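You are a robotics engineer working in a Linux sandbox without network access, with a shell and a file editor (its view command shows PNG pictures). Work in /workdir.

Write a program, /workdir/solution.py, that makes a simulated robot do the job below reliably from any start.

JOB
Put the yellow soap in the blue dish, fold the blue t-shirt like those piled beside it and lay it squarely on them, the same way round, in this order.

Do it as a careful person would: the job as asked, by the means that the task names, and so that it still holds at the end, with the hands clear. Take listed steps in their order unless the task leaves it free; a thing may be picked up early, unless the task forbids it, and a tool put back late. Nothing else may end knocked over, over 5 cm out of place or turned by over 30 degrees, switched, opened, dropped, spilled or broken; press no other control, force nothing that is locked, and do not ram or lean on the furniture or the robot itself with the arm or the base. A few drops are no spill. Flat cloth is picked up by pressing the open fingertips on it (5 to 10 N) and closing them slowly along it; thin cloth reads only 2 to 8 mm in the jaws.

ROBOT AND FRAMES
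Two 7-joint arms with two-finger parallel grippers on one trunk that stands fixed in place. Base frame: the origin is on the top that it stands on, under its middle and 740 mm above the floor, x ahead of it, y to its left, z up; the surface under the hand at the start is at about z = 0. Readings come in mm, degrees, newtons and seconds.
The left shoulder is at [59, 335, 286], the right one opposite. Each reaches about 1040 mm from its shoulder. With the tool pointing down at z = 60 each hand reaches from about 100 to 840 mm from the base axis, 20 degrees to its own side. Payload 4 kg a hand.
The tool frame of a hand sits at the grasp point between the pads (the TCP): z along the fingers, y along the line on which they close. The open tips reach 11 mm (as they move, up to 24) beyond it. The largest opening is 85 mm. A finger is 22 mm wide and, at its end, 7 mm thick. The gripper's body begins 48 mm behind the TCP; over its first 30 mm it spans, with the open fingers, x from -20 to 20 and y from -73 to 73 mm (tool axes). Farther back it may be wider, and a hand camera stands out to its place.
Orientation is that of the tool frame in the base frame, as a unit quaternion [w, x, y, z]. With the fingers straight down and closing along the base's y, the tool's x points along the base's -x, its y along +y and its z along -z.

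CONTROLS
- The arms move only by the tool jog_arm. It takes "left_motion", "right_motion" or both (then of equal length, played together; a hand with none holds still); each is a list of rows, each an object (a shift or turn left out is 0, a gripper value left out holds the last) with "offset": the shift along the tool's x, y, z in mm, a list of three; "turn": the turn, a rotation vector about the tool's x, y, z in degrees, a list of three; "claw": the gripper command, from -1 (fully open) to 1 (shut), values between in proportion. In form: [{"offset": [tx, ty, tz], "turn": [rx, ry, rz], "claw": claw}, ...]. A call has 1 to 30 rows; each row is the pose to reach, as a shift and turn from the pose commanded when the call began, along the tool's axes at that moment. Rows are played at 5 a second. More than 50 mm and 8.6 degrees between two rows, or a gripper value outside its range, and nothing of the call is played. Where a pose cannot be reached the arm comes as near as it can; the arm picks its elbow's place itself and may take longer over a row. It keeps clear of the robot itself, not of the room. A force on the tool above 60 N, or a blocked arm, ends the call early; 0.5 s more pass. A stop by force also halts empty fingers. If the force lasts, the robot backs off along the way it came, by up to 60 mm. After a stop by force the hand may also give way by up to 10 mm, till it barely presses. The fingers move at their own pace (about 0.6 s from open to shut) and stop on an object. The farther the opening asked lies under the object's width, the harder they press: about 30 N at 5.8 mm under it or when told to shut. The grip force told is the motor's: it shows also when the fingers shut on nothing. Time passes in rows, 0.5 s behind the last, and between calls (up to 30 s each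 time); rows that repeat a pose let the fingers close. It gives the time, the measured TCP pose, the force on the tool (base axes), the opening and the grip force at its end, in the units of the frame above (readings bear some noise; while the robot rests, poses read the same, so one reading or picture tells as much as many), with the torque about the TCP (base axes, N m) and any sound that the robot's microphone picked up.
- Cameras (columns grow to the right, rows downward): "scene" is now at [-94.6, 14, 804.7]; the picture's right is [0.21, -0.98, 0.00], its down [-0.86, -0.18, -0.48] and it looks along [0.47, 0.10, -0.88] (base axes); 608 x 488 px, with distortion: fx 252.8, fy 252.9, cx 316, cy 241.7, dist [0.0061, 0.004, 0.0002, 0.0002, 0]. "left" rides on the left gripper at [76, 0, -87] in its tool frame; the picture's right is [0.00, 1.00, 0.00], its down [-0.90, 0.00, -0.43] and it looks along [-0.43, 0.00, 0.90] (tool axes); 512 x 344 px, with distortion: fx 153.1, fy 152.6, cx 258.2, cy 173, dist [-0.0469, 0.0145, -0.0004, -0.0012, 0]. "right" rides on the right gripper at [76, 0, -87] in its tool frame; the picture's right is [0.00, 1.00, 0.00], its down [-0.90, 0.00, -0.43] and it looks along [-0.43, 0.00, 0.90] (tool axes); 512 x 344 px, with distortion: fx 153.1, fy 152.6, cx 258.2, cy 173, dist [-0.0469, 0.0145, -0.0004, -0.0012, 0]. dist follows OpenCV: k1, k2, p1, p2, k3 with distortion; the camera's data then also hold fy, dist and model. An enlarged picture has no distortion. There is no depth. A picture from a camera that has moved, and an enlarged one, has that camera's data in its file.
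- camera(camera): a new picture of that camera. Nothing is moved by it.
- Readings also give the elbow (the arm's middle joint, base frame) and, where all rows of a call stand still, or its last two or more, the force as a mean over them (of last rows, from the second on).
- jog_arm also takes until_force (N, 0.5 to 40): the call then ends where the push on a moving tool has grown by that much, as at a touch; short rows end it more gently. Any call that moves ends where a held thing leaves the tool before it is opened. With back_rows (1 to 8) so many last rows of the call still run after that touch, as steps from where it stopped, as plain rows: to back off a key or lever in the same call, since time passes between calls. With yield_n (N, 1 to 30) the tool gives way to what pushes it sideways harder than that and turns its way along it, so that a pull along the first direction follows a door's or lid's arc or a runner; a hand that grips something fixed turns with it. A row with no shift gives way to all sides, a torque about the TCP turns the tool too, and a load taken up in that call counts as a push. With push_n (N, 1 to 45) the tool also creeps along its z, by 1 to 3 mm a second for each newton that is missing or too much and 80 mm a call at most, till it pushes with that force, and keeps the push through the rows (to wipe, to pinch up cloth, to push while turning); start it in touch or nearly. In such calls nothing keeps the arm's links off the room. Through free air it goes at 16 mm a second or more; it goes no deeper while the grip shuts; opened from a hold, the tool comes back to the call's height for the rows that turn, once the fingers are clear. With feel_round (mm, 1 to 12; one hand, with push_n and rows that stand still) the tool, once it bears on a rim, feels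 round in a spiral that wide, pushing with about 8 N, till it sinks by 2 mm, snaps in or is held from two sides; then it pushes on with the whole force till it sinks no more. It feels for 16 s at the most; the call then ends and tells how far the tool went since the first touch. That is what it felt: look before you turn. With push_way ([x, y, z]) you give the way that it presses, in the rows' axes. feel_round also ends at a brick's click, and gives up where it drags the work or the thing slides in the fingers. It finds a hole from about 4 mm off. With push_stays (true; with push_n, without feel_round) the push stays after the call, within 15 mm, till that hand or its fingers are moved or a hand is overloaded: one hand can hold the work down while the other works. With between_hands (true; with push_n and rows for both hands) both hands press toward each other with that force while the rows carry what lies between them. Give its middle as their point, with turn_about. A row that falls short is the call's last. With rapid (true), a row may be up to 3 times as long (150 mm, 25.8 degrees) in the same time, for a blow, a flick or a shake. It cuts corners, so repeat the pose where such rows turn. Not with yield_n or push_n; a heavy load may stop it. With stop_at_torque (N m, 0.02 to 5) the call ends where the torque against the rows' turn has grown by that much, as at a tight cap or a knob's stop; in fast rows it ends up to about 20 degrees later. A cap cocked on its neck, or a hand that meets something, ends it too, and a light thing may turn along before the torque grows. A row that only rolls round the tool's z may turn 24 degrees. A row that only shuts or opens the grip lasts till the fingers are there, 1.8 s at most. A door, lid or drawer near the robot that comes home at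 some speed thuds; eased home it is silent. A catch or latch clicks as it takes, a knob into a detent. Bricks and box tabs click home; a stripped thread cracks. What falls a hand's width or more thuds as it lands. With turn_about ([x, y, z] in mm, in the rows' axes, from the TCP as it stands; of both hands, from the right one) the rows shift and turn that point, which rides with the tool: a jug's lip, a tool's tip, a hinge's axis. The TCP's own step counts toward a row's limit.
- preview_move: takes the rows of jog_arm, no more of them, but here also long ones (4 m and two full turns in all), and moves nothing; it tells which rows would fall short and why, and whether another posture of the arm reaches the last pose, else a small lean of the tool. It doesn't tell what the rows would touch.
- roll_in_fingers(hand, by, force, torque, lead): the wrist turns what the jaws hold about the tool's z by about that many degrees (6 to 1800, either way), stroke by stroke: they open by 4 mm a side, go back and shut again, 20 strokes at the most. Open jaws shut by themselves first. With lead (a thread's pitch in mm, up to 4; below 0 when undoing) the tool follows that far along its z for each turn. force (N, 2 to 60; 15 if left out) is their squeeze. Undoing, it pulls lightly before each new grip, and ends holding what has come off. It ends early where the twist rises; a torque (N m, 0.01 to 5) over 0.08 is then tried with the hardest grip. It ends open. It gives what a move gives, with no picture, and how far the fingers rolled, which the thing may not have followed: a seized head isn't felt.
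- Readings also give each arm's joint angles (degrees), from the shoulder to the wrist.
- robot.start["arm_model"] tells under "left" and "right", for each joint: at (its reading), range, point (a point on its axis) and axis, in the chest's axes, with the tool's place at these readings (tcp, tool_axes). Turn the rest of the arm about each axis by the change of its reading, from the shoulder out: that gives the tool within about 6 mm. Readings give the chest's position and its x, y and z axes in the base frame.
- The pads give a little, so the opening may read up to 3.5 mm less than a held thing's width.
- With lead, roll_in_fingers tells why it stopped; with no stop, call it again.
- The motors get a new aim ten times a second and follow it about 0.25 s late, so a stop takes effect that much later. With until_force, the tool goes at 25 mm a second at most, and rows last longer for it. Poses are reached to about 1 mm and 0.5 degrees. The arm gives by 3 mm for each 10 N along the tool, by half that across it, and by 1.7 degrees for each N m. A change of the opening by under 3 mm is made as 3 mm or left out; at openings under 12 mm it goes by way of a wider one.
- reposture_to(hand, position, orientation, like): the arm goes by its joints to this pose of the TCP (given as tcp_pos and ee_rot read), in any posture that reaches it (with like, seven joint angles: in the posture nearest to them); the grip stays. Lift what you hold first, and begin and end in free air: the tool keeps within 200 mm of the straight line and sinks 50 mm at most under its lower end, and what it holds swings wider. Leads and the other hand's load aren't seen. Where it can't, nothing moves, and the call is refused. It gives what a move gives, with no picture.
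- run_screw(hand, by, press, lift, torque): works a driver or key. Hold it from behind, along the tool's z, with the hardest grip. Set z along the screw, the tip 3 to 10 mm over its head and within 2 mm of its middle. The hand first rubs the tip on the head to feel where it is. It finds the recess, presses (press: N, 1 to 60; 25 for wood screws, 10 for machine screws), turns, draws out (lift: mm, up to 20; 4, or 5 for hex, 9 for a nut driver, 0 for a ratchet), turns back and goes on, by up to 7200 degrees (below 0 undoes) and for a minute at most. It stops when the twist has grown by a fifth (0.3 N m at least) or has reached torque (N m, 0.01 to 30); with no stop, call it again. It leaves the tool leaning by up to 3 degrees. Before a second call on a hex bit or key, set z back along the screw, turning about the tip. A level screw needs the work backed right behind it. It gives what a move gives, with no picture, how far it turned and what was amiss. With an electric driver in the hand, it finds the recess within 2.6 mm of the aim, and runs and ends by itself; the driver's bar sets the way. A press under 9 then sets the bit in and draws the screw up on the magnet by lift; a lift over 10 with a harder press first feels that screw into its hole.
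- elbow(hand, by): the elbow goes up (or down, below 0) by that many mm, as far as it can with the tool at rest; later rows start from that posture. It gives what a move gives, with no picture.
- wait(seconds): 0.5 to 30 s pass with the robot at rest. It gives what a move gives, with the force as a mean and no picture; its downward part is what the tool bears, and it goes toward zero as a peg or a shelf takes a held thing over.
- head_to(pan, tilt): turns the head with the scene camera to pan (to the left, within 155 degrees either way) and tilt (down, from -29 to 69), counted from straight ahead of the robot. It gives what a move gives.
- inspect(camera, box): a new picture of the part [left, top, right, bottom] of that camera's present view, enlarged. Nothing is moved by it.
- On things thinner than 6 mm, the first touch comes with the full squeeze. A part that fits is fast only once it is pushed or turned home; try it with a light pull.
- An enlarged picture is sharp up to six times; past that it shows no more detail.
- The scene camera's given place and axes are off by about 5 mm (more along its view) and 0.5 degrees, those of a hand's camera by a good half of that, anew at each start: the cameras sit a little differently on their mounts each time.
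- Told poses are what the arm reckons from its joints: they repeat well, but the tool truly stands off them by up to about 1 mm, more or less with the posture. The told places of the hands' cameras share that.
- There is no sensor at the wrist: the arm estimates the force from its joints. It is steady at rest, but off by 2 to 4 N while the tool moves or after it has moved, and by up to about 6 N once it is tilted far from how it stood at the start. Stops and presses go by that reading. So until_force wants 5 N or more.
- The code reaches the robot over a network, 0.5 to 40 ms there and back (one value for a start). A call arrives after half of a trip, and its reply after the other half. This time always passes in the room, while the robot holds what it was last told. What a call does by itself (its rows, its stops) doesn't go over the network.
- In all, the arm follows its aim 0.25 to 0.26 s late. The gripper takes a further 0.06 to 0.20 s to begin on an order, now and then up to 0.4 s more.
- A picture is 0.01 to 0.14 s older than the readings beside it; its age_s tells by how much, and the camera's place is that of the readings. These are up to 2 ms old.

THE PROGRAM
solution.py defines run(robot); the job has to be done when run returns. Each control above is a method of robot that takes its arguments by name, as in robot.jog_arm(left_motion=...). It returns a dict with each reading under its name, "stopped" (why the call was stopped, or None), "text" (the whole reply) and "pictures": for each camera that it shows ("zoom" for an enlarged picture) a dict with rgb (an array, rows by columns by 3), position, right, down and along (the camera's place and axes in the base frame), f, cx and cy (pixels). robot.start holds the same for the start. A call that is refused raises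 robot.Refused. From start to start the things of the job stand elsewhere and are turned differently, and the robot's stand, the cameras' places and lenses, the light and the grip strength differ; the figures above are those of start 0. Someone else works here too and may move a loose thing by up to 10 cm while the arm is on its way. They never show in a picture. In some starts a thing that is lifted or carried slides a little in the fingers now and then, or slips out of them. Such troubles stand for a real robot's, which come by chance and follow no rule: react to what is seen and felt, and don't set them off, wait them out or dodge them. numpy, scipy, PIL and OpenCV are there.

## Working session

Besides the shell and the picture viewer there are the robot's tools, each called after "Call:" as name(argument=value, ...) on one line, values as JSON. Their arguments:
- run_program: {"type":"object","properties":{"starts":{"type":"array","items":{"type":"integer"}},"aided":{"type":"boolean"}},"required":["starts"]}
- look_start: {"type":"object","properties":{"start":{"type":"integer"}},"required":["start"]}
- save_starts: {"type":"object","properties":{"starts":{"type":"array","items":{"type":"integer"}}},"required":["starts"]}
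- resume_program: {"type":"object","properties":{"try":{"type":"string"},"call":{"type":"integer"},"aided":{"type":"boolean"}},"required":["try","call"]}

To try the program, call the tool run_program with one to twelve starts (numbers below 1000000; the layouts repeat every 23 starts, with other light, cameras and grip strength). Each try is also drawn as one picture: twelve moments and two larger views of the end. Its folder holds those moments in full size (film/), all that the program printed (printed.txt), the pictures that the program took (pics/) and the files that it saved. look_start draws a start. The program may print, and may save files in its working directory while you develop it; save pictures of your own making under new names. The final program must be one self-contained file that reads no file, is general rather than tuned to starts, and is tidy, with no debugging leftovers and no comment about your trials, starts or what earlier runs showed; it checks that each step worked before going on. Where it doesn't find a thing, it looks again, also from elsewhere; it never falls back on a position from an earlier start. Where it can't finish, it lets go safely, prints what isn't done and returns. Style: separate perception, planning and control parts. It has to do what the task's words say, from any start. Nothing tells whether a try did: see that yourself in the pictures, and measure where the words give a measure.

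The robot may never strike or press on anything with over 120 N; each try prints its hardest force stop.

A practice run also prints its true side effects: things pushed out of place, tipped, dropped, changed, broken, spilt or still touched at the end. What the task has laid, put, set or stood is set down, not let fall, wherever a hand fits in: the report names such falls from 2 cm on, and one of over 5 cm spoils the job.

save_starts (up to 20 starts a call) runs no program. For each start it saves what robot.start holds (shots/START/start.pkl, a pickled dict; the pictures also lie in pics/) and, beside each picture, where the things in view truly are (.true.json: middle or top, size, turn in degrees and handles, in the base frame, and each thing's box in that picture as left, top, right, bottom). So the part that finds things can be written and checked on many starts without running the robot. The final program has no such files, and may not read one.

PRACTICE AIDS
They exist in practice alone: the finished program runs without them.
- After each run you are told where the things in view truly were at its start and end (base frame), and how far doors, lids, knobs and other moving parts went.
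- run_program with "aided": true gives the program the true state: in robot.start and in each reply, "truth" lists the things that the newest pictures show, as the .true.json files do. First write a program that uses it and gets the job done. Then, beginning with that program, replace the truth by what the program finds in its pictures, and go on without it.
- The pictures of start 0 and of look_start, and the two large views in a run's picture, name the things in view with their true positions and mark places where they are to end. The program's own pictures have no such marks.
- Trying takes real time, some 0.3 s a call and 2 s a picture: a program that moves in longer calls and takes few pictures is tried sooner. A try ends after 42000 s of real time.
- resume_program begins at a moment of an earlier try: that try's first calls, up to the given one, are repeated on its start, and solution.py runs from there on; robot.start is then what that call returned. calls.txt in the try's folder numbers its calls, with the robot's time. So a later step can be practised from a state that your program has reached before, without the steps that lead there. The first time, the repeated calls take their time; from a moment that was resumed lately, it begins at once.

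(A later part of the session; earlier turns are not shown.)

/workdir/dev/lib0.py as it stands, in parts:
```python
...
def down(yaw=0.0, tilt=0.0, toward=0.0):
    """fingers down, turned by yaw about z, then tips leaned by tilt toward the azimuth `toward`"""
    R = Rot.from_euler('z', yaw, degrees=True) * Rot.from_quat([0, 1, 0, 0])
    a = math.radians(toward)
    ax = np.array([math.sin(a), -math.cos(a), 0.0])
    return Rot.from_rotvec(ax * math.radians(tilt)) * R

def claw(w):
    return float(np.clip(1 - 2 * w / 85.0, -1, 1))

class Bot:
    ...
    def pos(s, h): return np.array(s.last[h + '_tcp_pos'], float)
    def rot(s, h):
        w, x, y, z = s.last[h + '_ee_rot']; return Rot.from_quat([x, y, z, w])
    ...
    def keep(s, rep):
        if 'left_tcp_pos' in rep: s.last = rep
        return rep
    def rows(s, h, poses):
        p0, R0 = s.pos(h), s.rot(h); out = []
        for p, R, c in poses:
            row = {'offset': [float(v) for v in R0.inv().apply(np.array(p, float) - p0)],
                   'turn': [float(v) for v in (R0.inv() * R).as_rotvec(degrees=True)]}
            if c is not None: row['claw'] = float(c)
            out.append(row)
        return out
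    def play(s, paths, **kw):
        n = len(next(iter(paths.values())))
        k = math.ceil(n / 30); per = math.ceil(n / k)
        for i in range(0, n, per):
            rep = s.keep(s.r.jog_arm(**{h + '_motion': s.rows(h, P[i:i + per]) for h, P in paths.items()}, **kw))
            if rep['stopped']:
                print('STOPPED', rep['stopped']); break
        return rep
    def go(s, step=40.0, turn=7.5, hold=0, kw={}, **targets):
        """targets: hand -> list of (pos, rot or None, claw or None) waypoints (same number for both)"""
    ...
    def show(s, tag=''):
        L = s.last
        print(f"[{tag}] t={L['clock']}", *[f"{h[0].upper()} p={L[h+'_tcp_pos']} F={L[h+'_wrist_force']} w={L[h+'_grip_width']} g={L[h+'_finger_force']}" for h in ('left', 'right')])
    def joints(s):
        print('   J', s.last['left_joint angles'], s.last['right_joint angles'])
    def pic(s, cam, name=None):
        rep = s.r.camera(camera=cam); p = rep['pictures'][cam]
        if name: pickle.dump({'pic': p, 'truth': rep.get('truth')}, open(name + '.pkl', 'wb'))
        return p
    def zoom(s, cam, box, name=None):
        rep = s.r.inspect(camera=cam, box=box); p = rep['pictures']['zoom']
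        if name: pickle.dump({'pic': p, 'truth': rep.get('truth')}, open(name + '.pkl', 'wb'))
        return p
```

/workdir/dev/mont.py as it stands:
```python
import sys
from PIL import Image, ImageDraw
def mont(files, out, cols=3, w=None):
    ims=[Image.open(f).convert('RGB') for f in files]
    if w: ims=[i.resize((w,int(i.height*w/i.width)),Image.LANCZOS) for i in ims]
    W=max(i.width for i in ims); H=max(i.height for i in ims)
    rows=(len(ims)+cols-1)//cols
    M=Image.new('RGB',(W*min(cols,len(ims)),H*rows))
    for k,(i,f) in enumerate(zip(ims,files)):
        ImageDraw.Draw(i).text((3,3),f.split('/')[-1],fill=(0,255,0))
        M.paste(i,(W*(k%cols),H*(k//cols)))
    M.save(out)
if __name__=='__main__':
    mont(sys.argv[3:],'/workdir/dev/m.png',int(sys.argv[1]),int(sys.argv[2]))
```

View /workdir/dev/m.png

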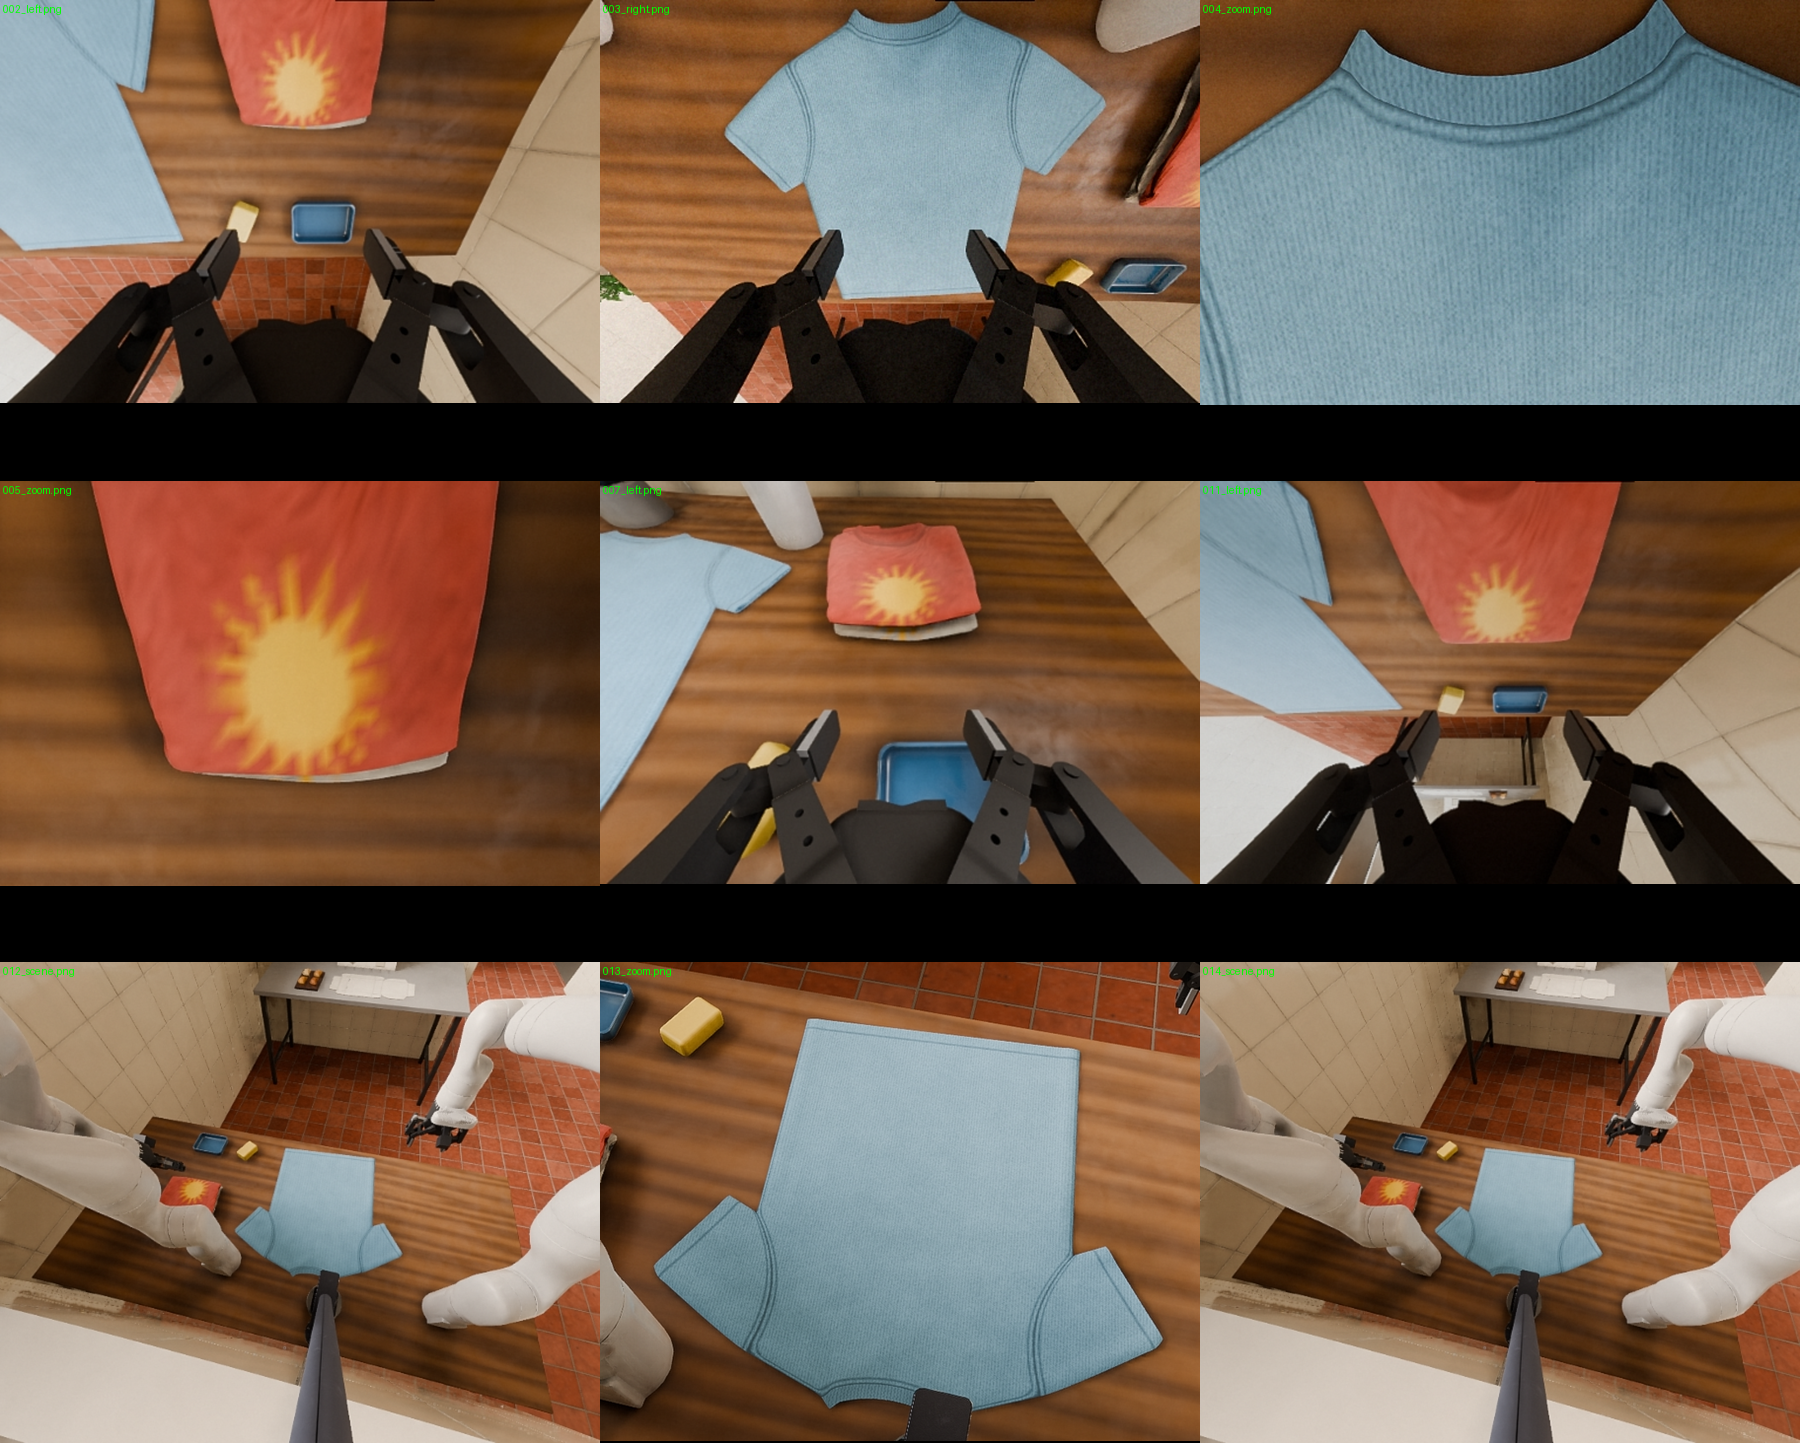

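View /workdir/runs/003_start0/film.png

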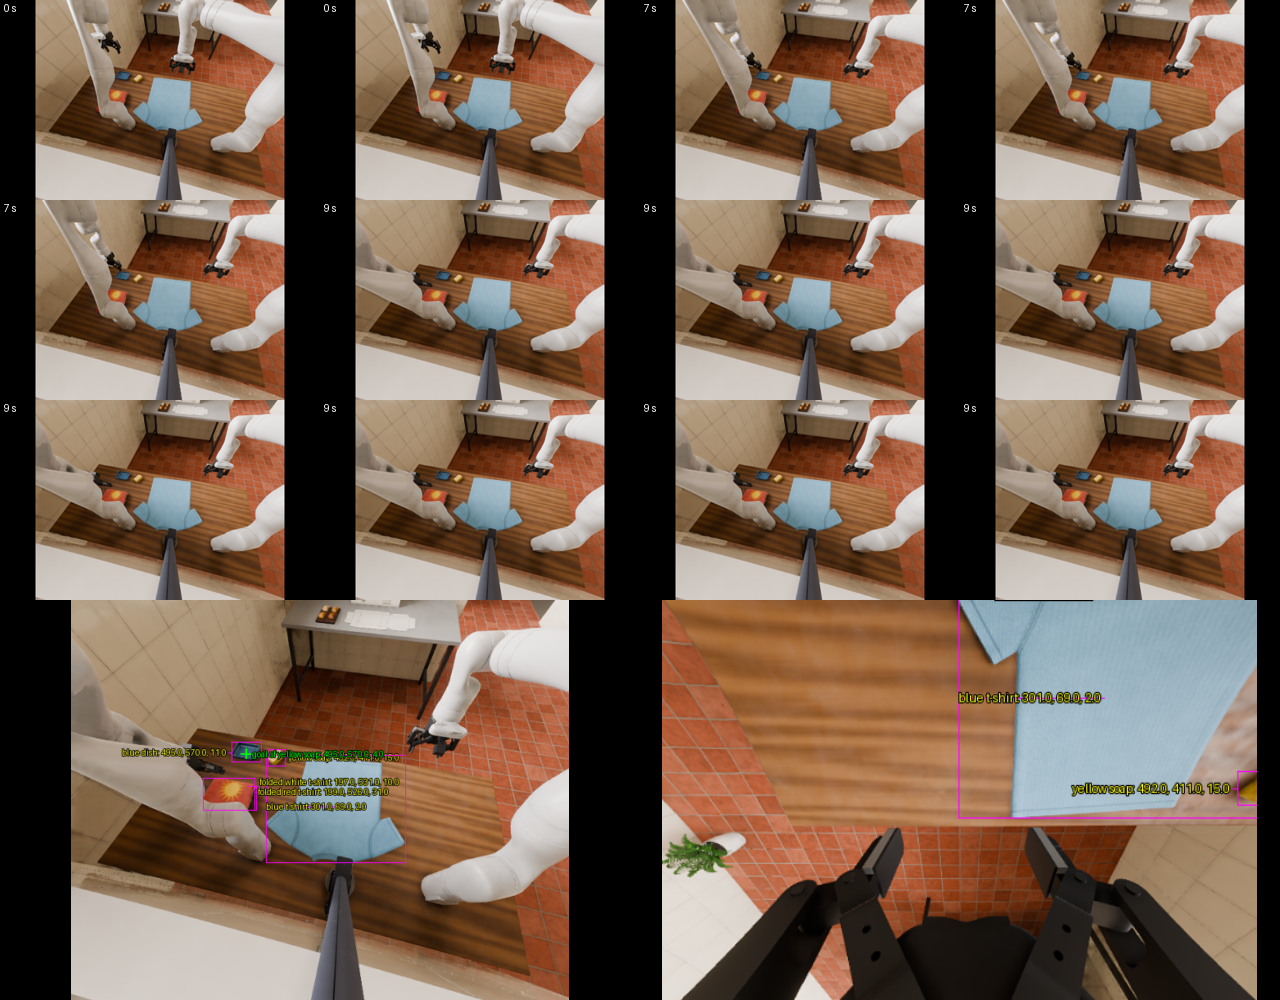

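```bash
cd /workdir; cat > dev/ortho.py <<'EOF'
import json, sys, numpy as np, cv2
def load(png):
    p=json.load(open(png[:-4]+'.json')); p['rgb']=cv2.imread(png)[:,:,::-1].copy(); return p
def project(p,P):
    d=np.asarray(P,float)-np.array(p['position'])
    z=d@np.array(p['along']); z=np.where(z<1,np.nan,z); x=d@np.array(p['right'])/z; y=d@np.array(p['down'])/z
    k=p.get('dist')
    if k is not None:
        r2=x*x+y*y; g=1+k[0]*r2+k[1]*r2**2+k[4]*r2**3
        x,y=x*g+2*k[2]*x*y+k[3]*(r2+2*x*x), y*g+k[2]*(r2+2*y*y)+2*k[3]*x*y
    return np.stack([p['cx']+p['f']*x,p['cy']+p.get('fy',p['f'])*y],-1)
def ortho(p,z=0,xr=(0,620),yr=(-320,720),s=1.0,grid=True):
    xs=np.arange(xr[1],xr[0],-1/s); ys=np.arange(yr[1],yr[0],-1/s)
    X,Y=np.meshgrid(xs,ys,indexing='ij')
    uv=np.nan_to_num(project(p,np.stack([X,Y,X*0+z],-1)),nan=-10).astype(np.float32)
    im=cv2.remap(p['rgb'],uv[...,0],uv[...,1],cv2.INTER_CUBIC)
    if grid:
        o=im.copy()
        for x in range(-1000,1000,50):
            r=int(round((xr[1]-x)*s)); c=int(round((yr[1]-x)*s))
            cv2.line(o,(0,r),(im.shape[1],r),(255,255,255),1); cv2.line(o,(c,0),(c,im.shape[0]),(255,255,255),1)
        im=cv2.addWeighted(im,.8,o,.2,0)
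        for x in range(-1000,1000,100):
            r=int(round((xr[1]-x)*s)); c=int(round((yr[1]-x)*s))
            cv2.putText(im,str(x),(0,r),0,.35,(255,255,0)); cv2.putText(im,str(x),(c,im.shape[0]-3),0,.35,(255,255,0))
    return im
if __name__=='__main__':
    z,x0,x1,y0,y1,s=map(float,sys.argv[1:7])
    ims=[ortho(load(f),z,(x0,x1),(y0,y1),s) for f in sys.argv[7:]]
    cv2.imwrite('/workdir/dev/m.png',np.hstack(ims)[:,:,::-1])
EOF
python3 - <<'EOF'
import sys; sys.path.insert(0,'/workdir/dev')
from ortho import *
a=ortho(load('/workdir/runs/003_start0/pics/003_right.png'),3,(20,620),(-260,400),1.2)
b=ortho(load('/workdir/runs/003_start0/pics/007_left.png'),38,(30,390),(380,680),2)
cv2.imwrite('/workdir/dev/m.png',np.hstack([b,a])[:,:,::-1])
EOF
```

```text
(no output)
```

View /workdir/dev/m.png

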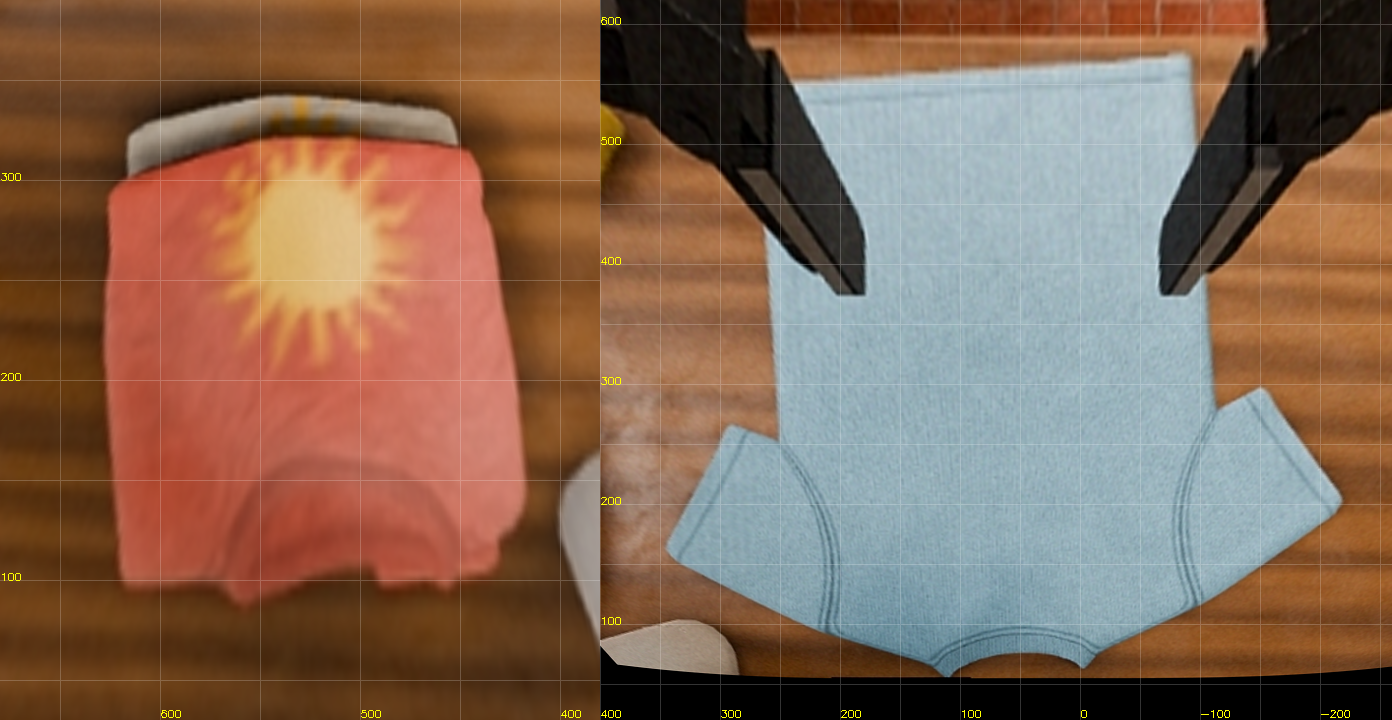

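```bash
cd /workdir; cat >> dev/lib0.py <<'EOF'

def pinch(b, hands, w0, n=8, push=7, settle=5):
    paths = {h: [(b.pos(h), b.rot(h), claw(w0))] * settle + [(b.pos(h), b.rot(h), claw(w0 * (1 - k / n))) for k in range(1, n + 1)] + [(b.pos(h), b.rot(h), 1)] * 2 for h in hands}
    return b.play(paths, push_n=push)
EOF
cat > dev/e2.py <<'EOF'
def run(robot):
    b = Bot(robot)
    t=time.time()
    # left: hem corner, closing along y, 25 mm inside
    b.go(left=([522, 240, 100], down(4), claw(40)), right=([480, -20, 70], down(-90, 45, 90), -1))
    b.show('above'); b.joints()
    b.go(left=([522, 240, 32], down(4), claw(40)))
    b.pic('right')
    rep=b.play({'left':[(b.pos('left'),b.rot('left'),None)]*8}, push_n=7); print(rep['text'][:600]); b.show('pressed')
    print(time.time()-t)
    b.zoom('right',[180,40,340,180])
    rep=pinch(b,['left'],40,settle=1); b.show('pinched'); print(rep['text'][:300])
    print(time.time()-t)
    b.zoom('right',[180,40,340,180])
    b.go(left=([522, 225, 70], None, 1), step=20); b.show('lifted')
    b.pic('right')
    b.go(left=([522, 190, 130], None, 1), step=20); b.show('lifted')
    b.pic('right'); b.pic('left')
    b.zoom('scene', [220, 170, 420, 330])
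    b.go(left=([522, 240, 30], None, 1), step=20); b.show('down')
    b.go(left=([522, 240, 30], None, claw(40)), hold=3); b.go(left=([522, 240, 150], None, claw(40)))
    b.pic('right')
    b.zoom('scene', [220, 170, 420, 330])
    print(time.time()-t)
EOF
cat dev/lib0.py dev/e2.py > solution.py
```

```text
(no output)
```

Call:
run_program(starts=[0], aided=true)

```text
start 0: the program ran to its end; ended at 22 s after 18 calls; force stops 0; side effects: none; picture: runs/004_start0/film.png
truly, at the start (base frame, mm): yellow soap middle [492.0, 411.0, 15.0], turned 65.0 degrees; stain soap dish top [495.0, 570.0, 4.0], turned 90.0 degrees; blue t-shirt middle [301.0, 69.0, 2.0], its own corners (two of the hem, then the upper outer ends) [[547.0, 269.0, 2.0], [573.0, -94.0, 3.0], [193.0, -213.0, 3.0], [155.0, 334.0, 3.0]], the middle of its top edge [78.0, 54.0, 2.0], 100% lying open; blue dish middle [495.0, 570.0, 11.0], turned 90.0 degrees; folded red t-shirt middle [199.0, 526.0, 31.0], turned 95.0 degrees; folded white t-shirt middle [197.0, 531.0, 10.0], turned 92.0 degrees
truly, at the end (base frame, mm): yellow soap middle [492.0, 411.0, 15.0], turned 65.0 degrees; stain soap dish top [495.0, 570.0, 4.0], turned 90.0 degrees; blue t-shirt middle [314.0, 74.0, 4.0], its own corners (two of the hem, then the upper outer ends) [[545.0, 262.0, 2.0], [585.0, -75.0, 2.0], [207.0, -206.0, 2.0], [196.0, 330.0, 2.0]], the middle of its top edge [89.0, 60.0, 2.0], 97% lying open; blue dish middle [495.0, 570.0, 11.0], turned 90.0 degrees
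[above] t=3.5 L p=[522.0, 240.4, 99.7] F=[1.2, -0.1, -0.9] w=40.3 g=0.0 R p=[480.4, -20.2, 69.9] F=[-0.5, 2.2, -0.4] w=85.3 g=0.1
   J [38.0, 41.1, 43.3, 99.5, -34.2, 53.5, -164.6] [7.4, 46.8, -6.6, 109.9, -75.0, 40.9, 145.1]
clock: 7.1
left_tcp_pos: [523.1, 239.7, 24.4]
left_ee_rot: [0.002, -0.034, 0.999, -0.001]
left_wrist_force: [0.3, 0.8, 6.8]
left_mean force: [-0.1, 0.27, 5.29]
left_wrist_torque: [0.02, 0.15, -0.05]
left_grip_width: 40.3
left_finger_force: 1.0
left_joint angles: [34.6, 48.2, 37.6, 102.4, -41.3, 43.7, -159.1]
left_elbow: [324.1, 156.2, 563.0]
right_tcp_pos: [480.3, -20.0, 70.2]
right_ee_rot: [-0.272, 0.652, 0.654, 0.271]
right_wrist_force: [-0.5, 2.2, -0.4]
right_mean force: [-0.53, 2.09, -0.41]
right_wrist_torque: [-0.15, -0.09, -0.36]
right_grip_width: 85.3
right_finger_force: 0.1
right_joint
[pressed] t=7.1 L p=[523.1, 239.7, 24.4] F=[0.3, 0.8, 6.8] w=40.3 g=1.0 R p=[480.3, -20.0, 70.2] F=[-0.5, 2.2, -0.4] w=85.3 g=0.1
54.87445116043091
[pinched] t=14.9 L p=[523.6, 239.5, 26.3] F=[-0.2, 0.2, 6.8] w=3.6 g=8.6 R p=[480.3, -20.0, 70.2] F=[-0.5, 2.0, -0.4] w=85.3 g=0.0
clock: 14.9
left_tcp_pos: [523.6, 239.5, 26.3]
left_ee_rot: [0.005, -0.034, 0.999, -0.001]
left_wrist_force: [-0.2, 0.2, 6.8]
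left_mean force: [-0.03, 0.14, 7.17]
left_wrist_torque: [-0.01, 0.1, -0.06]
left_grip_width: 3.6
left_finger_force: 8.6
left_joint angles: [34.9, 48.0, 37.8, 102.6, -41.3, 43
223.2092409133911
[lifted] t=16.0 L p=[520.9, 224.8, 67.1] F=[1.1, 0.5, -1.1] w=3.6 g=8.4 R p=[480.3, -20.0, 70.0] F=[-0.5, 2.2, -0.4] w=85.3 g=0.1
[lifted] t=17.3 L p=[522.5, 189.9, 129.4] F=[1.5, 0.7, -0.9] w=3.6 g=8.4 R p=[480.2, -20.0, 70.0] F=[-0.5, 2.1, -0.5] w=85.3 g=0.1
[down] t=19.1 L p=[521.6, 240.8, 29.7] F=[1.0, 0.4, 0.0] w=3.6 g=8.5 R p=[480.3, -20.0, 70.2] F=[-0.5, 2.0, -0.6] w=85.3 g=0.1
339.81823801994324
```

```bash
cd /workdir; cat > dev/last.sh <<'EOF'
#!/bin/bash
# montage of the pictures of the newest run: last.sh cols width [grep pattern]
R=$(ls -d /workdir/runs/*/ | sort | tail -1); echo $R; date
python3 /workdir/dev/mont.py $1 $2 $(ls $R/pics/*.png | grep -v /000_ | grep -E "${3:-.}")
EOF
chmod +x dev/last.sh; dev/last.sh 3 480
```

```text
/workdir/runs/004_start0/
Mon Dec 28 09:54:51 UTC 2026
```

View /workdir/dev/m.png

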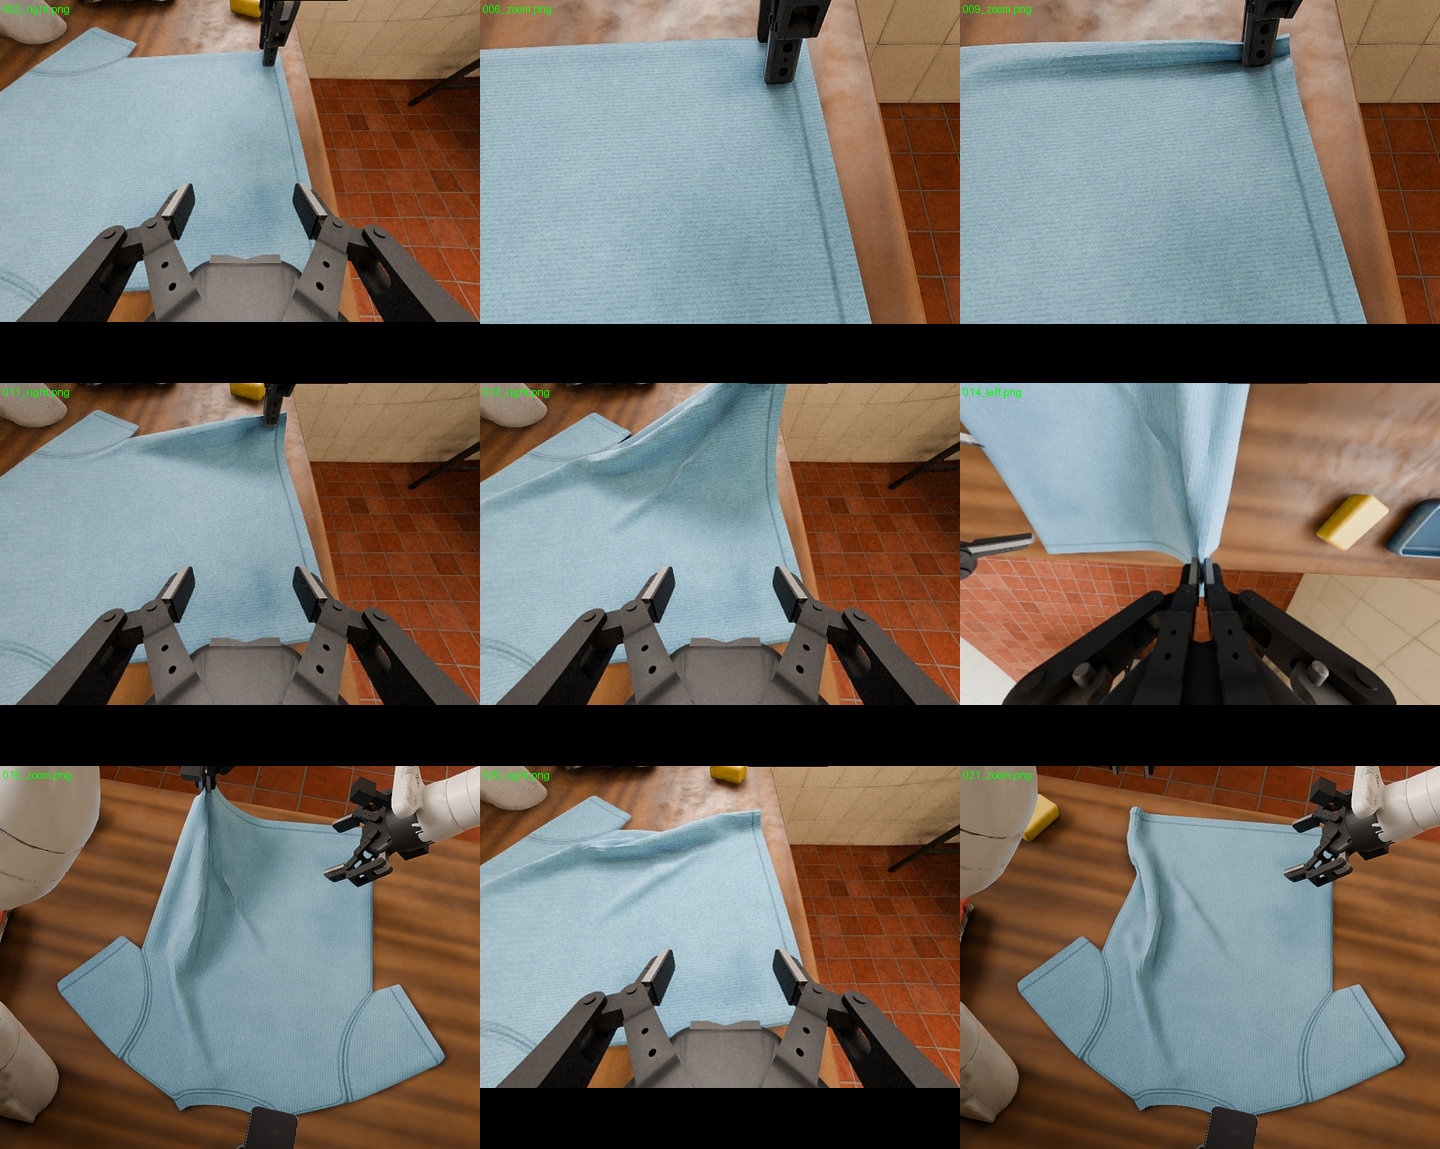

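```bash
cd /workdir
which gcc g++ cc clang; python3 -c "import numba" ; python3 -c "import mujoco"; pip list 2>/dev/null | head -30
cat > dev/e3.py <<'EOF'
def run(robot):
    b = Bot(robot)
    def pv(**T):
        m={h+'_motion': b.rows(h,[(p,R,None)]) for h,(p,R) in T.items()}
        print('  PV', robot.preview_move(**m)['text'][:400].replace('\n',' | '))
    def st(tag):
        b.show(tag); b.joints(); print('   E', b.last['left_elbow'], b.last['right_elbow'], b.last['text'][:200] if not b.last['text'].startswith('clock') else '')
    b.go(left=([528, 248, 70], down(4), claw(40)), right=([200, 100, 70], down(4), claw(40))); st('a')
    pv(right=([165,316,50],down(-20)))
    pv(right=([190,305,50],down(-20)))
    b.keep(robot.elbow(hand='left', by=100)); st('elbow')
    pv(right=([165,316,50],down(-20)))
    pv(right=([190,305,50],down(-20)))
    pv(right=([165,316,50],down(90,20,90)))
    pv(right=([165,316,50],down(160)))
    pv(right=([190,305,50],down(160)))
    rep=b.go(right=([190, 305, 50], down(-20)), step=20); st('b'); print(rep['text'])
    b.pic('scene')
    rep=b.go(right=([165, 316, 50], down(-20)), step=20); st('c')
    b.pic('scene')
    b.go(left=([535, 134, 70], down(4,50,90)), right=([186, 16, 70], down(4,50,90))); st('d')
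    b.pic('scene')
    b.go(left=([300, 134, 150], down(4)), right=([400, -100, 150], down(4))); st('e')
    b.go(left=([200, -193, 50], down(24)), right=([551, -75, 50], down(4))); st('f')
    b.pic('scene')
    b.go(left=([180, 110, 70], down(4,50,-90)), right=([542, 38, 70], down(4,50,-90))); st('g')
    b.pic('scene')
EOF
cat dev/lib0.py dev/e3.py > solution.py
```

```text
which: no gcc in (/usr/local/sbin:/usr/local/bin:/usr/sbin:/usr/bin:/sbin:/bin)
which: no g++ in (/usr/local/sbin:/usr/local/bin:/usr/sbin:/usr/bin:/sbin:/bin)
which: no cc in (/usr/local/sbin:/usr/local/bin:/usr/sbin:/usr/bin:/sbin:/bin)
which: no clang in (/usr/local/sbin:/usr/local/bin:/usr/sbin:/usr/bin:/sbin:/bin)
Traceback (most recent call last):
  File "<string>", line 1, in <module>
    import numba
ModuleNotFoundError: No module named 'numba'
```

Call:
run_program(starts=[0], aided=true)

```text
start 0: the program ran to its end; ended at 17 s after 20 calls; force stops 0; side effects: none; picture: runs/005_start0/film.png
truly, at the start (base frame, mm): yellow soap middle [492.0, 411.0, 15.0], turned 65.0 degrees; stain soap dish top [495.0, 570.0, 4.0], turned 90.0 degrees; blue t-shirt middle [301.0, 69.0, 2.0], its own corners (two of the hem, then the upper outer ends) [[547.0, 269.0, 2.0], [573.0, -94.0, 3.0], [193.0, -213.0, 3.0], [155.0, 334.0, 3.0]], the middle of its top edge [78.0, 54.0, 2.0], 100% lying open; blue dish middle [495.0, 570.0, 11.0], turned 90.0 degrees; folded red t-shirt middle [199.0, 526.0, 31.0], turned 95.0 degrees; folded white t-shirt middle [197.0, 531.0, 10.0], turned 92.0 degrees
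truly, at the end (base frame, mm): yellow soap middle [492.0, 411.0, 15.0], turned 65.0 degrees; stain soap dish top [495.0, 570.0, 4.0], turned 90.0 degrees; blue t-shirt middle [301.0, 69.0, 2.0], its own corners (two of the hem, then the upper outer ends) [[547.0, 269.0, 2.0], [573.0, -94.0, 3.0], [193.0, -213.0, 3.0], [155.0, 334.0, 3.0]], the middle of its top edge [78.0, 54.0, 2.0], 100% lying open
g=0.0 R p=[193.9, 224.3, 57.2] F=[-0.8, 1.0, 1.8] w=40.0 g=0.1
   J [24.7, 40.3, 23.2, 99.6, -21.4, 44.5, -174.9] [77.6, 49.7, 2.5, 77.8, -2.4, 52.6, 94.9]
   E [311.0, 220.9, 604.9] [134.1, -17.9, 557.9] 
clock: 5.9
left_tcp_pos: [528.2, 248.1, 69.5]
left_ee_rot: [-0.001, -0.033, 0.999, 0.0]
left_wrist_force: [0.8, -0.1, -0.7]
left_wrist_torque: [0.19, 0.22, -0.17]
left_grip_width: 40.3
left_finger_force: 0.0
left_joint angles: [24.7, 40.3, 23.2, 99.6, -21.4, 44.5, -174.9]
left_elbow: [311.0, 220.9, 604.9]
right_tcp_pos: [193.9, 224.3, 57.2]
right_ee_rot: [0.0, 0.092, 0.996, 0.0]
right_wrist_force: [-0.8, 1.0, 1.8]
right_wrist_torque: [-0.19, -0.1, 0.05]
right_grip_width: 40.0
right_finger_force: 0.1
right_joint angles: [77.6, 49.7, 2.5, 77.8, -2.4, 52.6, 94.9]
right_elbow: [134.1, -17.9, 557.9]
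right hand out of reach, approached as far as the arm can: row 7 (row 7: the arm would meet the other arm; short by 6.0 mm and 1.0 degrees)
right joints allow a turn about the tool's z of: [0.0, -120.0]
chest position: [-0.0, 0.0, 285.8]
chest axes: [[1.0, 0.0, 0.0], [0.0, 1.0, 0.0], [0.0, 0.0, 1.0]]
head pan, tilt: [12.1, 61.3]
[c] t=6.7 L p=[528.2, 248.1, 69.5] F=[0.8, 0.0, -0.7] w=40.3 g=0.2 R p=[193.9, 224.5, 57.8] F=[-0.7, 1.5, 1.5] w=40.0 g=0.0
   J [24.7, 40.3, 23.2, 99.6, -21.4, 44.5, -174.9] [77.5, 49.5, 2.4, 78.0, -2.4, 52.4, 95.0]
   E [312.0, 221.0, 604.9] [133.9, -18.1, 559.0] 
[d] t=11.8 L p=[531.2, 195.6, 70.2] F=[1.8, 0.9, -0.3] w=40.3 g=0.1 R p=[188.8, 105.3, 65.0] F=[-0.2, 1.3, -0.6] w=40.0 g=0.0
   J [62.8, 65.6, 70.1, 88.1, -40.0, 67.6, -175.2] [20.6, 83.4, -93.2, 130.2, 109.2, 76.5, 22.9]
   E [245.1, -9.1, 453.8] [455.1, -194.0, 341.1] 
[e] t=14.2 L p=[300.1, 133.3, 149.9] F=[1.0, -0.1, -0.7] w=40.3 g=0.1 R p=[401.1, -99.7, 150.3] F=[-1.7, 1.7, 0.1] w=40.0 g=0.0
   J [98.1, 44.1, 94.4, 126.2, -48.8, 67.8, -162.8] [-9.1, 73.7, -103.3, 105.3, 70.5, 97.8, 84.9]
   E [30.1, 34.2, 584.1] [455.0, -407.0, 410.0] 
[f] t=15.3 L p=[270.6, 36.6, 119.9] F=[1.6, 0.0, 0.5] w=40.3 g=0.2 R p=[450.8, -91.3, 116.6] F=[-1.5, 0.7, 2.1] w=40.0 g=0.0
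   J [106.1, 63.7, 98.7, 119.6, -62.6, 84.1, -175.7] [-8.5, 77.9, -99.3, 98.5, 76.4, 97.0, 92.4]
   E [-33.0, -39.0, 466.0] [464.1, -403.0, 380.0] 
[g] t=16.6 L p=[234.8, 65.8, 100.4] F=[0.7, -1.3, -0.1] w=40.3 g=0.1 R p=[490.7, -37.1, 97.7] F=[-1.8, -0.7, 1.4] w=40.0 g=0.1
   J [99.7, 49.3, 93.2, 144.8, -78.8, 72.3, -142.3] [15.5, 73.3, -76.4, 69.2, 72.3, 105.4, 102.3]
   E [17.1, 8.9, 554.9] [448.9, -232.0, 413.1]
```

```bash
cd /workdir; dev/last.sh 3 440; cat $(ls -d runs/*/ | tail -1)/printed.txt | head -c 2500
```

```text
/workdir/runs/005_start0/
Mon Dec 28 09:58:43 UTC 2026
[a] t=2.6 L p=[528.0, 247.0, 68.8] F=[0.5, 0.4, -0.5] w=40.3 g=0.0 R p=[199.7, 99.6, 69.5] F=[-1.0, -0.7, 1.5] w=40.0 g=0.1
   J [34.1, 43.6, 38.1, 99.8, -33.9, 48.9, -164.3] [70.0, 37.0, -2.7, 103.7, 2.6, 39.4, 109.8]
   E [305.9, 171.1, 587.9] [152.1, -94.2, 622.0] 
  PV right hand would fall short: row 1 (row 1: the arm would meet the other arm; short by 122.0 mm and 14.0 degrees; no clear posture reaches the last pose from here; it does with the tool turned by [10.0, 28.0, 0.0] degrees about the base axes)
  PV right hand would fall short: row 1 (row 1: the arm would meet the other arm; short by 114.0 mm and 14.0 degrees; no clear posture reaches the last pose from here; it does with the tool turned by [5.0, 14.0, 0.0] degrees about the base axes)
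[elbow] t=4.0 L p=[528.2, 248.1, 69.5] F=[0.8, -0.1, -0.7] w=40.3 g=0.0 R p=[199.8, 99.6, 69.6] F=[-0.9, -0.6, 1.5] w=40.0 g=0.0
   J [24.7, 40.3, 23.1, 99.6, -21.3, 44.5, -174.9] [69.9, 37.0, -2.8, 103.7, 2.5, 39.4, 109.9]
   E [311.0, 220.9, 604.9] [152.1, -94.2, 622.0] 
  PV right hand would fall short: row 1 (row 1: the arm would meet the other arm; short by 91.0 mm and 10.0 degrees; no clear posture reaches the last pose from here; it does with the tool turned by [10.0, 28.0, 0.0] degrees about the base axes)
  PV right hand would fall short: row 1 (row 1: the arm would meet the other arm; short by 81.0 mm and 10.0 degrees; no clear posture reaches the last pose from here; it does with the tool turned by [5.0, 14.0, 0.0] degrees about the base axes)
  PV right hand would fall short: row 1 (row 1: the arm would meet the robot's body; short by 20.0 mm and 8.0 degrees; no clear posture reaches the last pose from here; it does with the tool turned by [0.0, 14.0, 5.0] degrees about the base axes)
  PV right hand would fall short: row 1 (row 1: the arm would meet the other arm; short by 87.0 mm and 62.0 degrees; no clear posture reaches the last pose from here; it does with the tool turned by [14.0, 6.0, 0.0] degrees about the base axes)
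  PV right hand would fall short: row 1 (row 1: the arm would meet the other arm; short by 72.0 mm and 54.0 degrees; no clear posture reaches the last pose from here; it does with the tool turned by [14.0, -5.0, 0.0] degrees about the base axes)
[b] t=5.9 L p=[528.2, 248.1, 69.5] F=[0.8, -0.1, -0.7] w=40.3 g=0.0 R p=[193.9, 224.3, 57.2] F=[-0.8, 1.0, 1.8] w=40.0 g=0.1
   J [24.7, 40.3, 23.2, 99.6, -21.4, 44.5, -174.9] [77.6, 49.7, 2.5, 77.8, -2.4, 52.6, 94.9]
   E [311.0, 220.
```

View /workdir/dev/m.png

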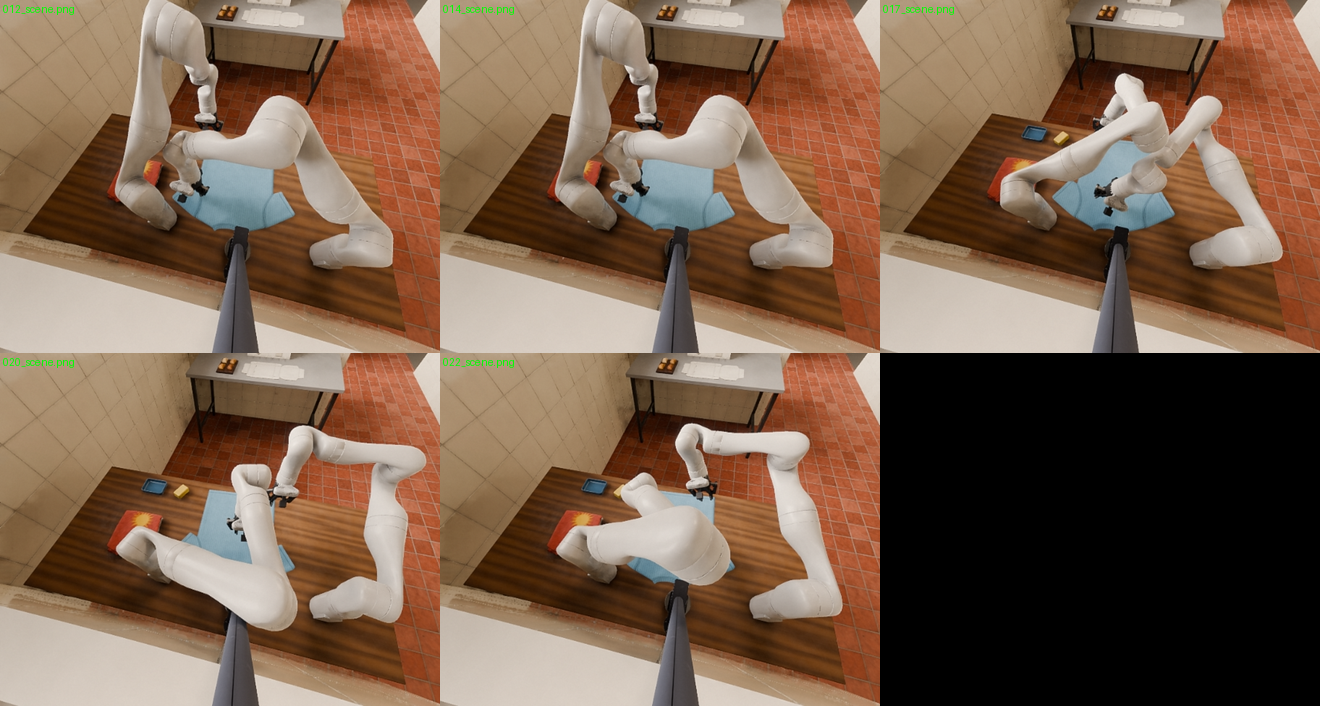

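```bash
cd /workdir; cat > dev/kin.py <<'EOF'

def _rotm(ax, a):
    x, y, z = ax; c, s = math.cos(a), math.sin(a); C = 1 - c
    return np.array([[c + x*x*C, x*y*C - z*s, x*z*C + y*s], [y*x*C + z*s, c + y*y*C, y*z*C - x*s], [z*x*C - y*s, z*y*C + x*s, c + z*z*C]])

class Arm:
    def __init__(s, start, hand):
        m = start['arm_model'][hand]
        A = np.array(start['chest axes'], float).T; o = np.array(start['chest position'], float)
        s.at = np.array(m['at']); s.rng = np.array(m['range'])
        s.pt = np.array(m['point']) @ A.T + o; s.ax = np.array(m['axis']) @ A.T
        s.ax /= np.linalg.norm(s.ax, axis=1)[:, None]
        s.tcp = A @ np.array(m['tcp']) + o; s.R = A @ np.array(m['tool_axes']).T
    def fk(s, q):
        R = np.eye(3); t = np.zeros(3); P = []; A = []
        for p, a, d in zip(s.pt, s.ax, np.radians(q - s.at)):
            P.append(R @ p + t); A.append(R @ a)
            M = _rotm(a, d); t = t + R @ (p - M @ p); R = R @ M
        return R @ s.tcp + t, R @ s.R, np.array(P), np.array(A)
    def step(s, q, p, R, W=np.ones(7), it=8):
        q = np.array(q, float)
        for _ in range(it):
            x, X, P, A = s.fk(q)
            e = np.r_[(p - x) / 300, Rot.from_matrix(R @ X.T).as_rotvec()]
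            if np.abs(e).max() < 2e-4: break
            J = np.vstack([np.cross(A, x - P).T / 300, A.T]) * W
            dq = W * (J.T @ np.linalg.solve(J @ J.T + 1e-4 * np.eye(6), e))
            q += np.degrees(dq * min(1, 0.3 / np.abs(dq).max()))
        return q, np.abs(e).max()
    def follow(s, q, p, R, W=np.ones(7)):
        x, X, _, _ = s.fk(q); rv = Rot.from_matrix(R @ X.T).as_rotvec(); n = 30
        for k in range(1, n + 1):
            q, e = s.step(q, x + (p - x) * k / n, Rot.from_rotvec(rv * k / n).as_matrix() @ X, W)
        return q
EOF
cat > dev/t1.py <<'EOF'
exec(open('/workdir/dev/lib0.py').read()); exec(open('/workdir/dev/kin.py').read())
np.set_printoptions(precision=1,suppress=True,linewidth=150)
st=pickle.load(open('/workdir/shots/0/start.pkl','rb'))
L=Arm(st,'left'); Rr=Arm(st,'right')
for A,q0,p,R,obs in [(L,L.at,[380,530,230],down(0),[-0.1,16.1,40.7,106.4,-11.9,61.8,-134.6]),
  (Rr,Rr.at,[260,54,200],down(0),[59.8, 23.1, -3.5, 98.4, 1.7, 58.5, 116.1]),
  (L,[-0.1,16.1,40.7,106.4,-11.9,61.8,-134.6],[450,530,80],down(0,50,180),[-4.7, 71.0, 35.7, 54.2, -9.6, 106.2, -146.2]),
  (Rr,[59.8, 23.1, -3.5, 98.4, 1.7, 58.5, 116.1],[450,-200,250],down(0),[24.5, 17.0, 8.0, 97.1, -2.6, 66.0, 164.2]),
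  (L,L.at,[528,248,70],down(4),[34.1, 43.6, 38.1, 99.8, -33.9, 48.9, -164.3]),
  (Rr,Rr.at,[480,-20,70],down(-90,45,90),[7.4, 46.8, -6.6, 109.9, -75.0, 40.9, 145.1]),
  (Rr,[77.5, 49.5, 2.4, 78.0, -2.4, 52.4, 95.0],[188.8,105.3,65],down(4,50,90),[20.6, 83.4, -93.2, 130.2, 109.2, 76.5, 22.9]),
  ]:
    print(A.follow(np.array(q0,float),np.array(p,float),R.as_matrix()),'\n  obs',obs, A.fk(np.array(obs))[0])
for A in (L,Rr):
    x,X,P,Ax=A.fk(np.zeros(7)); print(x,X,P,Ax,sep='\n')
EOF
python3 dev/t1.py
```

```text
[  -0.5   16.1   40.3  106.2  -11.8   61.9 -134.7] 
  obs [-0.1, 16.1, 40.7, 106.4, -11.9, 61.8, -134.6] [379.7 528.8 229.6]
[ 60.9  23.1  -1.9  98.3   0.9  58.7 116.9] 
  obs [59.8, 23.1, -3.5, 98.4, 1.7, 58.5, 116.1] [260.2  53.5 199.6]
[  -4.6   70.9   35.3   54.4   -9.3  106.  -146.5] 
  obs [-4.7, 71.0, 35.7, 54.2, -9.6, 106.2, -146.2] [450.2 531.4  80.8]
[ 23.   17.1   6.3  97.1  -2.   66.  163.8] 
  obs [24.5, 17.0, 8.0, 97.1, -2.6, 66.0, 164.2] [ 449.9 -198.6  250.7]
[  29.8   41.7   31.3   99.9  -28.4   46.6 -169. ] 
  obs [34.1, 43.6, 38.1, 99.8, -33.9, 48.9, -164.3] [527.9 247.1  68.7]
[  7.6  46.6  -6.6 110.  -75.   40.7 144.9] 
  obs [7.4, 46.8, -6.6, 109.9, -75.0, 40.9, 145.1] [480.6 -20.6  69.4]
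[ 42.2  50.2 -19.6 145.5  18.2 -55.9 118.5] 
  obs [20.6, 83.4, -93.2, 130.2, 109.2, 76.5, 22.9] [188.8 105.1  64.6]
[  60.   328.5 1330.4]
[[-1. -0.  0.]
 [ 0. -1.  0.]
 [ 0.  0.  1.]]
[[  60.   330.   157.5]
 [  60.   335.3  285.8]
 [  59.9  341.7  496.2]
 [  60.   335.3  706.5]
 [  59.9  328.9  915. ]
 [  59.9  328.8 1020.9]
 [  60.   328.6 1188.4]]
[[ 0.  0. -1.]
 [-0.  1.  0.]
 [ 0. -0.  1.]
 [ 0.  1. -0.]
 [-0.  0.  1.]
 [ 0.  1. -0.]
 [ 0.  0.  1.]]
[  59.8 -328.6 1330.5]
[[-1. -0. -0.]
 [ 0. -1. -0.]
 [-0. -0.  1.]]
[[  60.  -330.   157.5]
 [  60.  -335.4  285.8]
 [  60.  -341.7  496.2]
 [  59.9 -335.4  706.6]
 [  59.9 -329.   915. ]
 [  59.9 -328.9 1021. ]
 [  59.9 -328.7 1188.4]]
[[ 0.  0.  1.]
 [-0.  1.  0.]
 [-0.  0. -1.]
 [ 0.  1.  0.]
 [-0.  0. -1.]
 [ 0.  1.  0.]
 [ 0.  0. -1.]]
```

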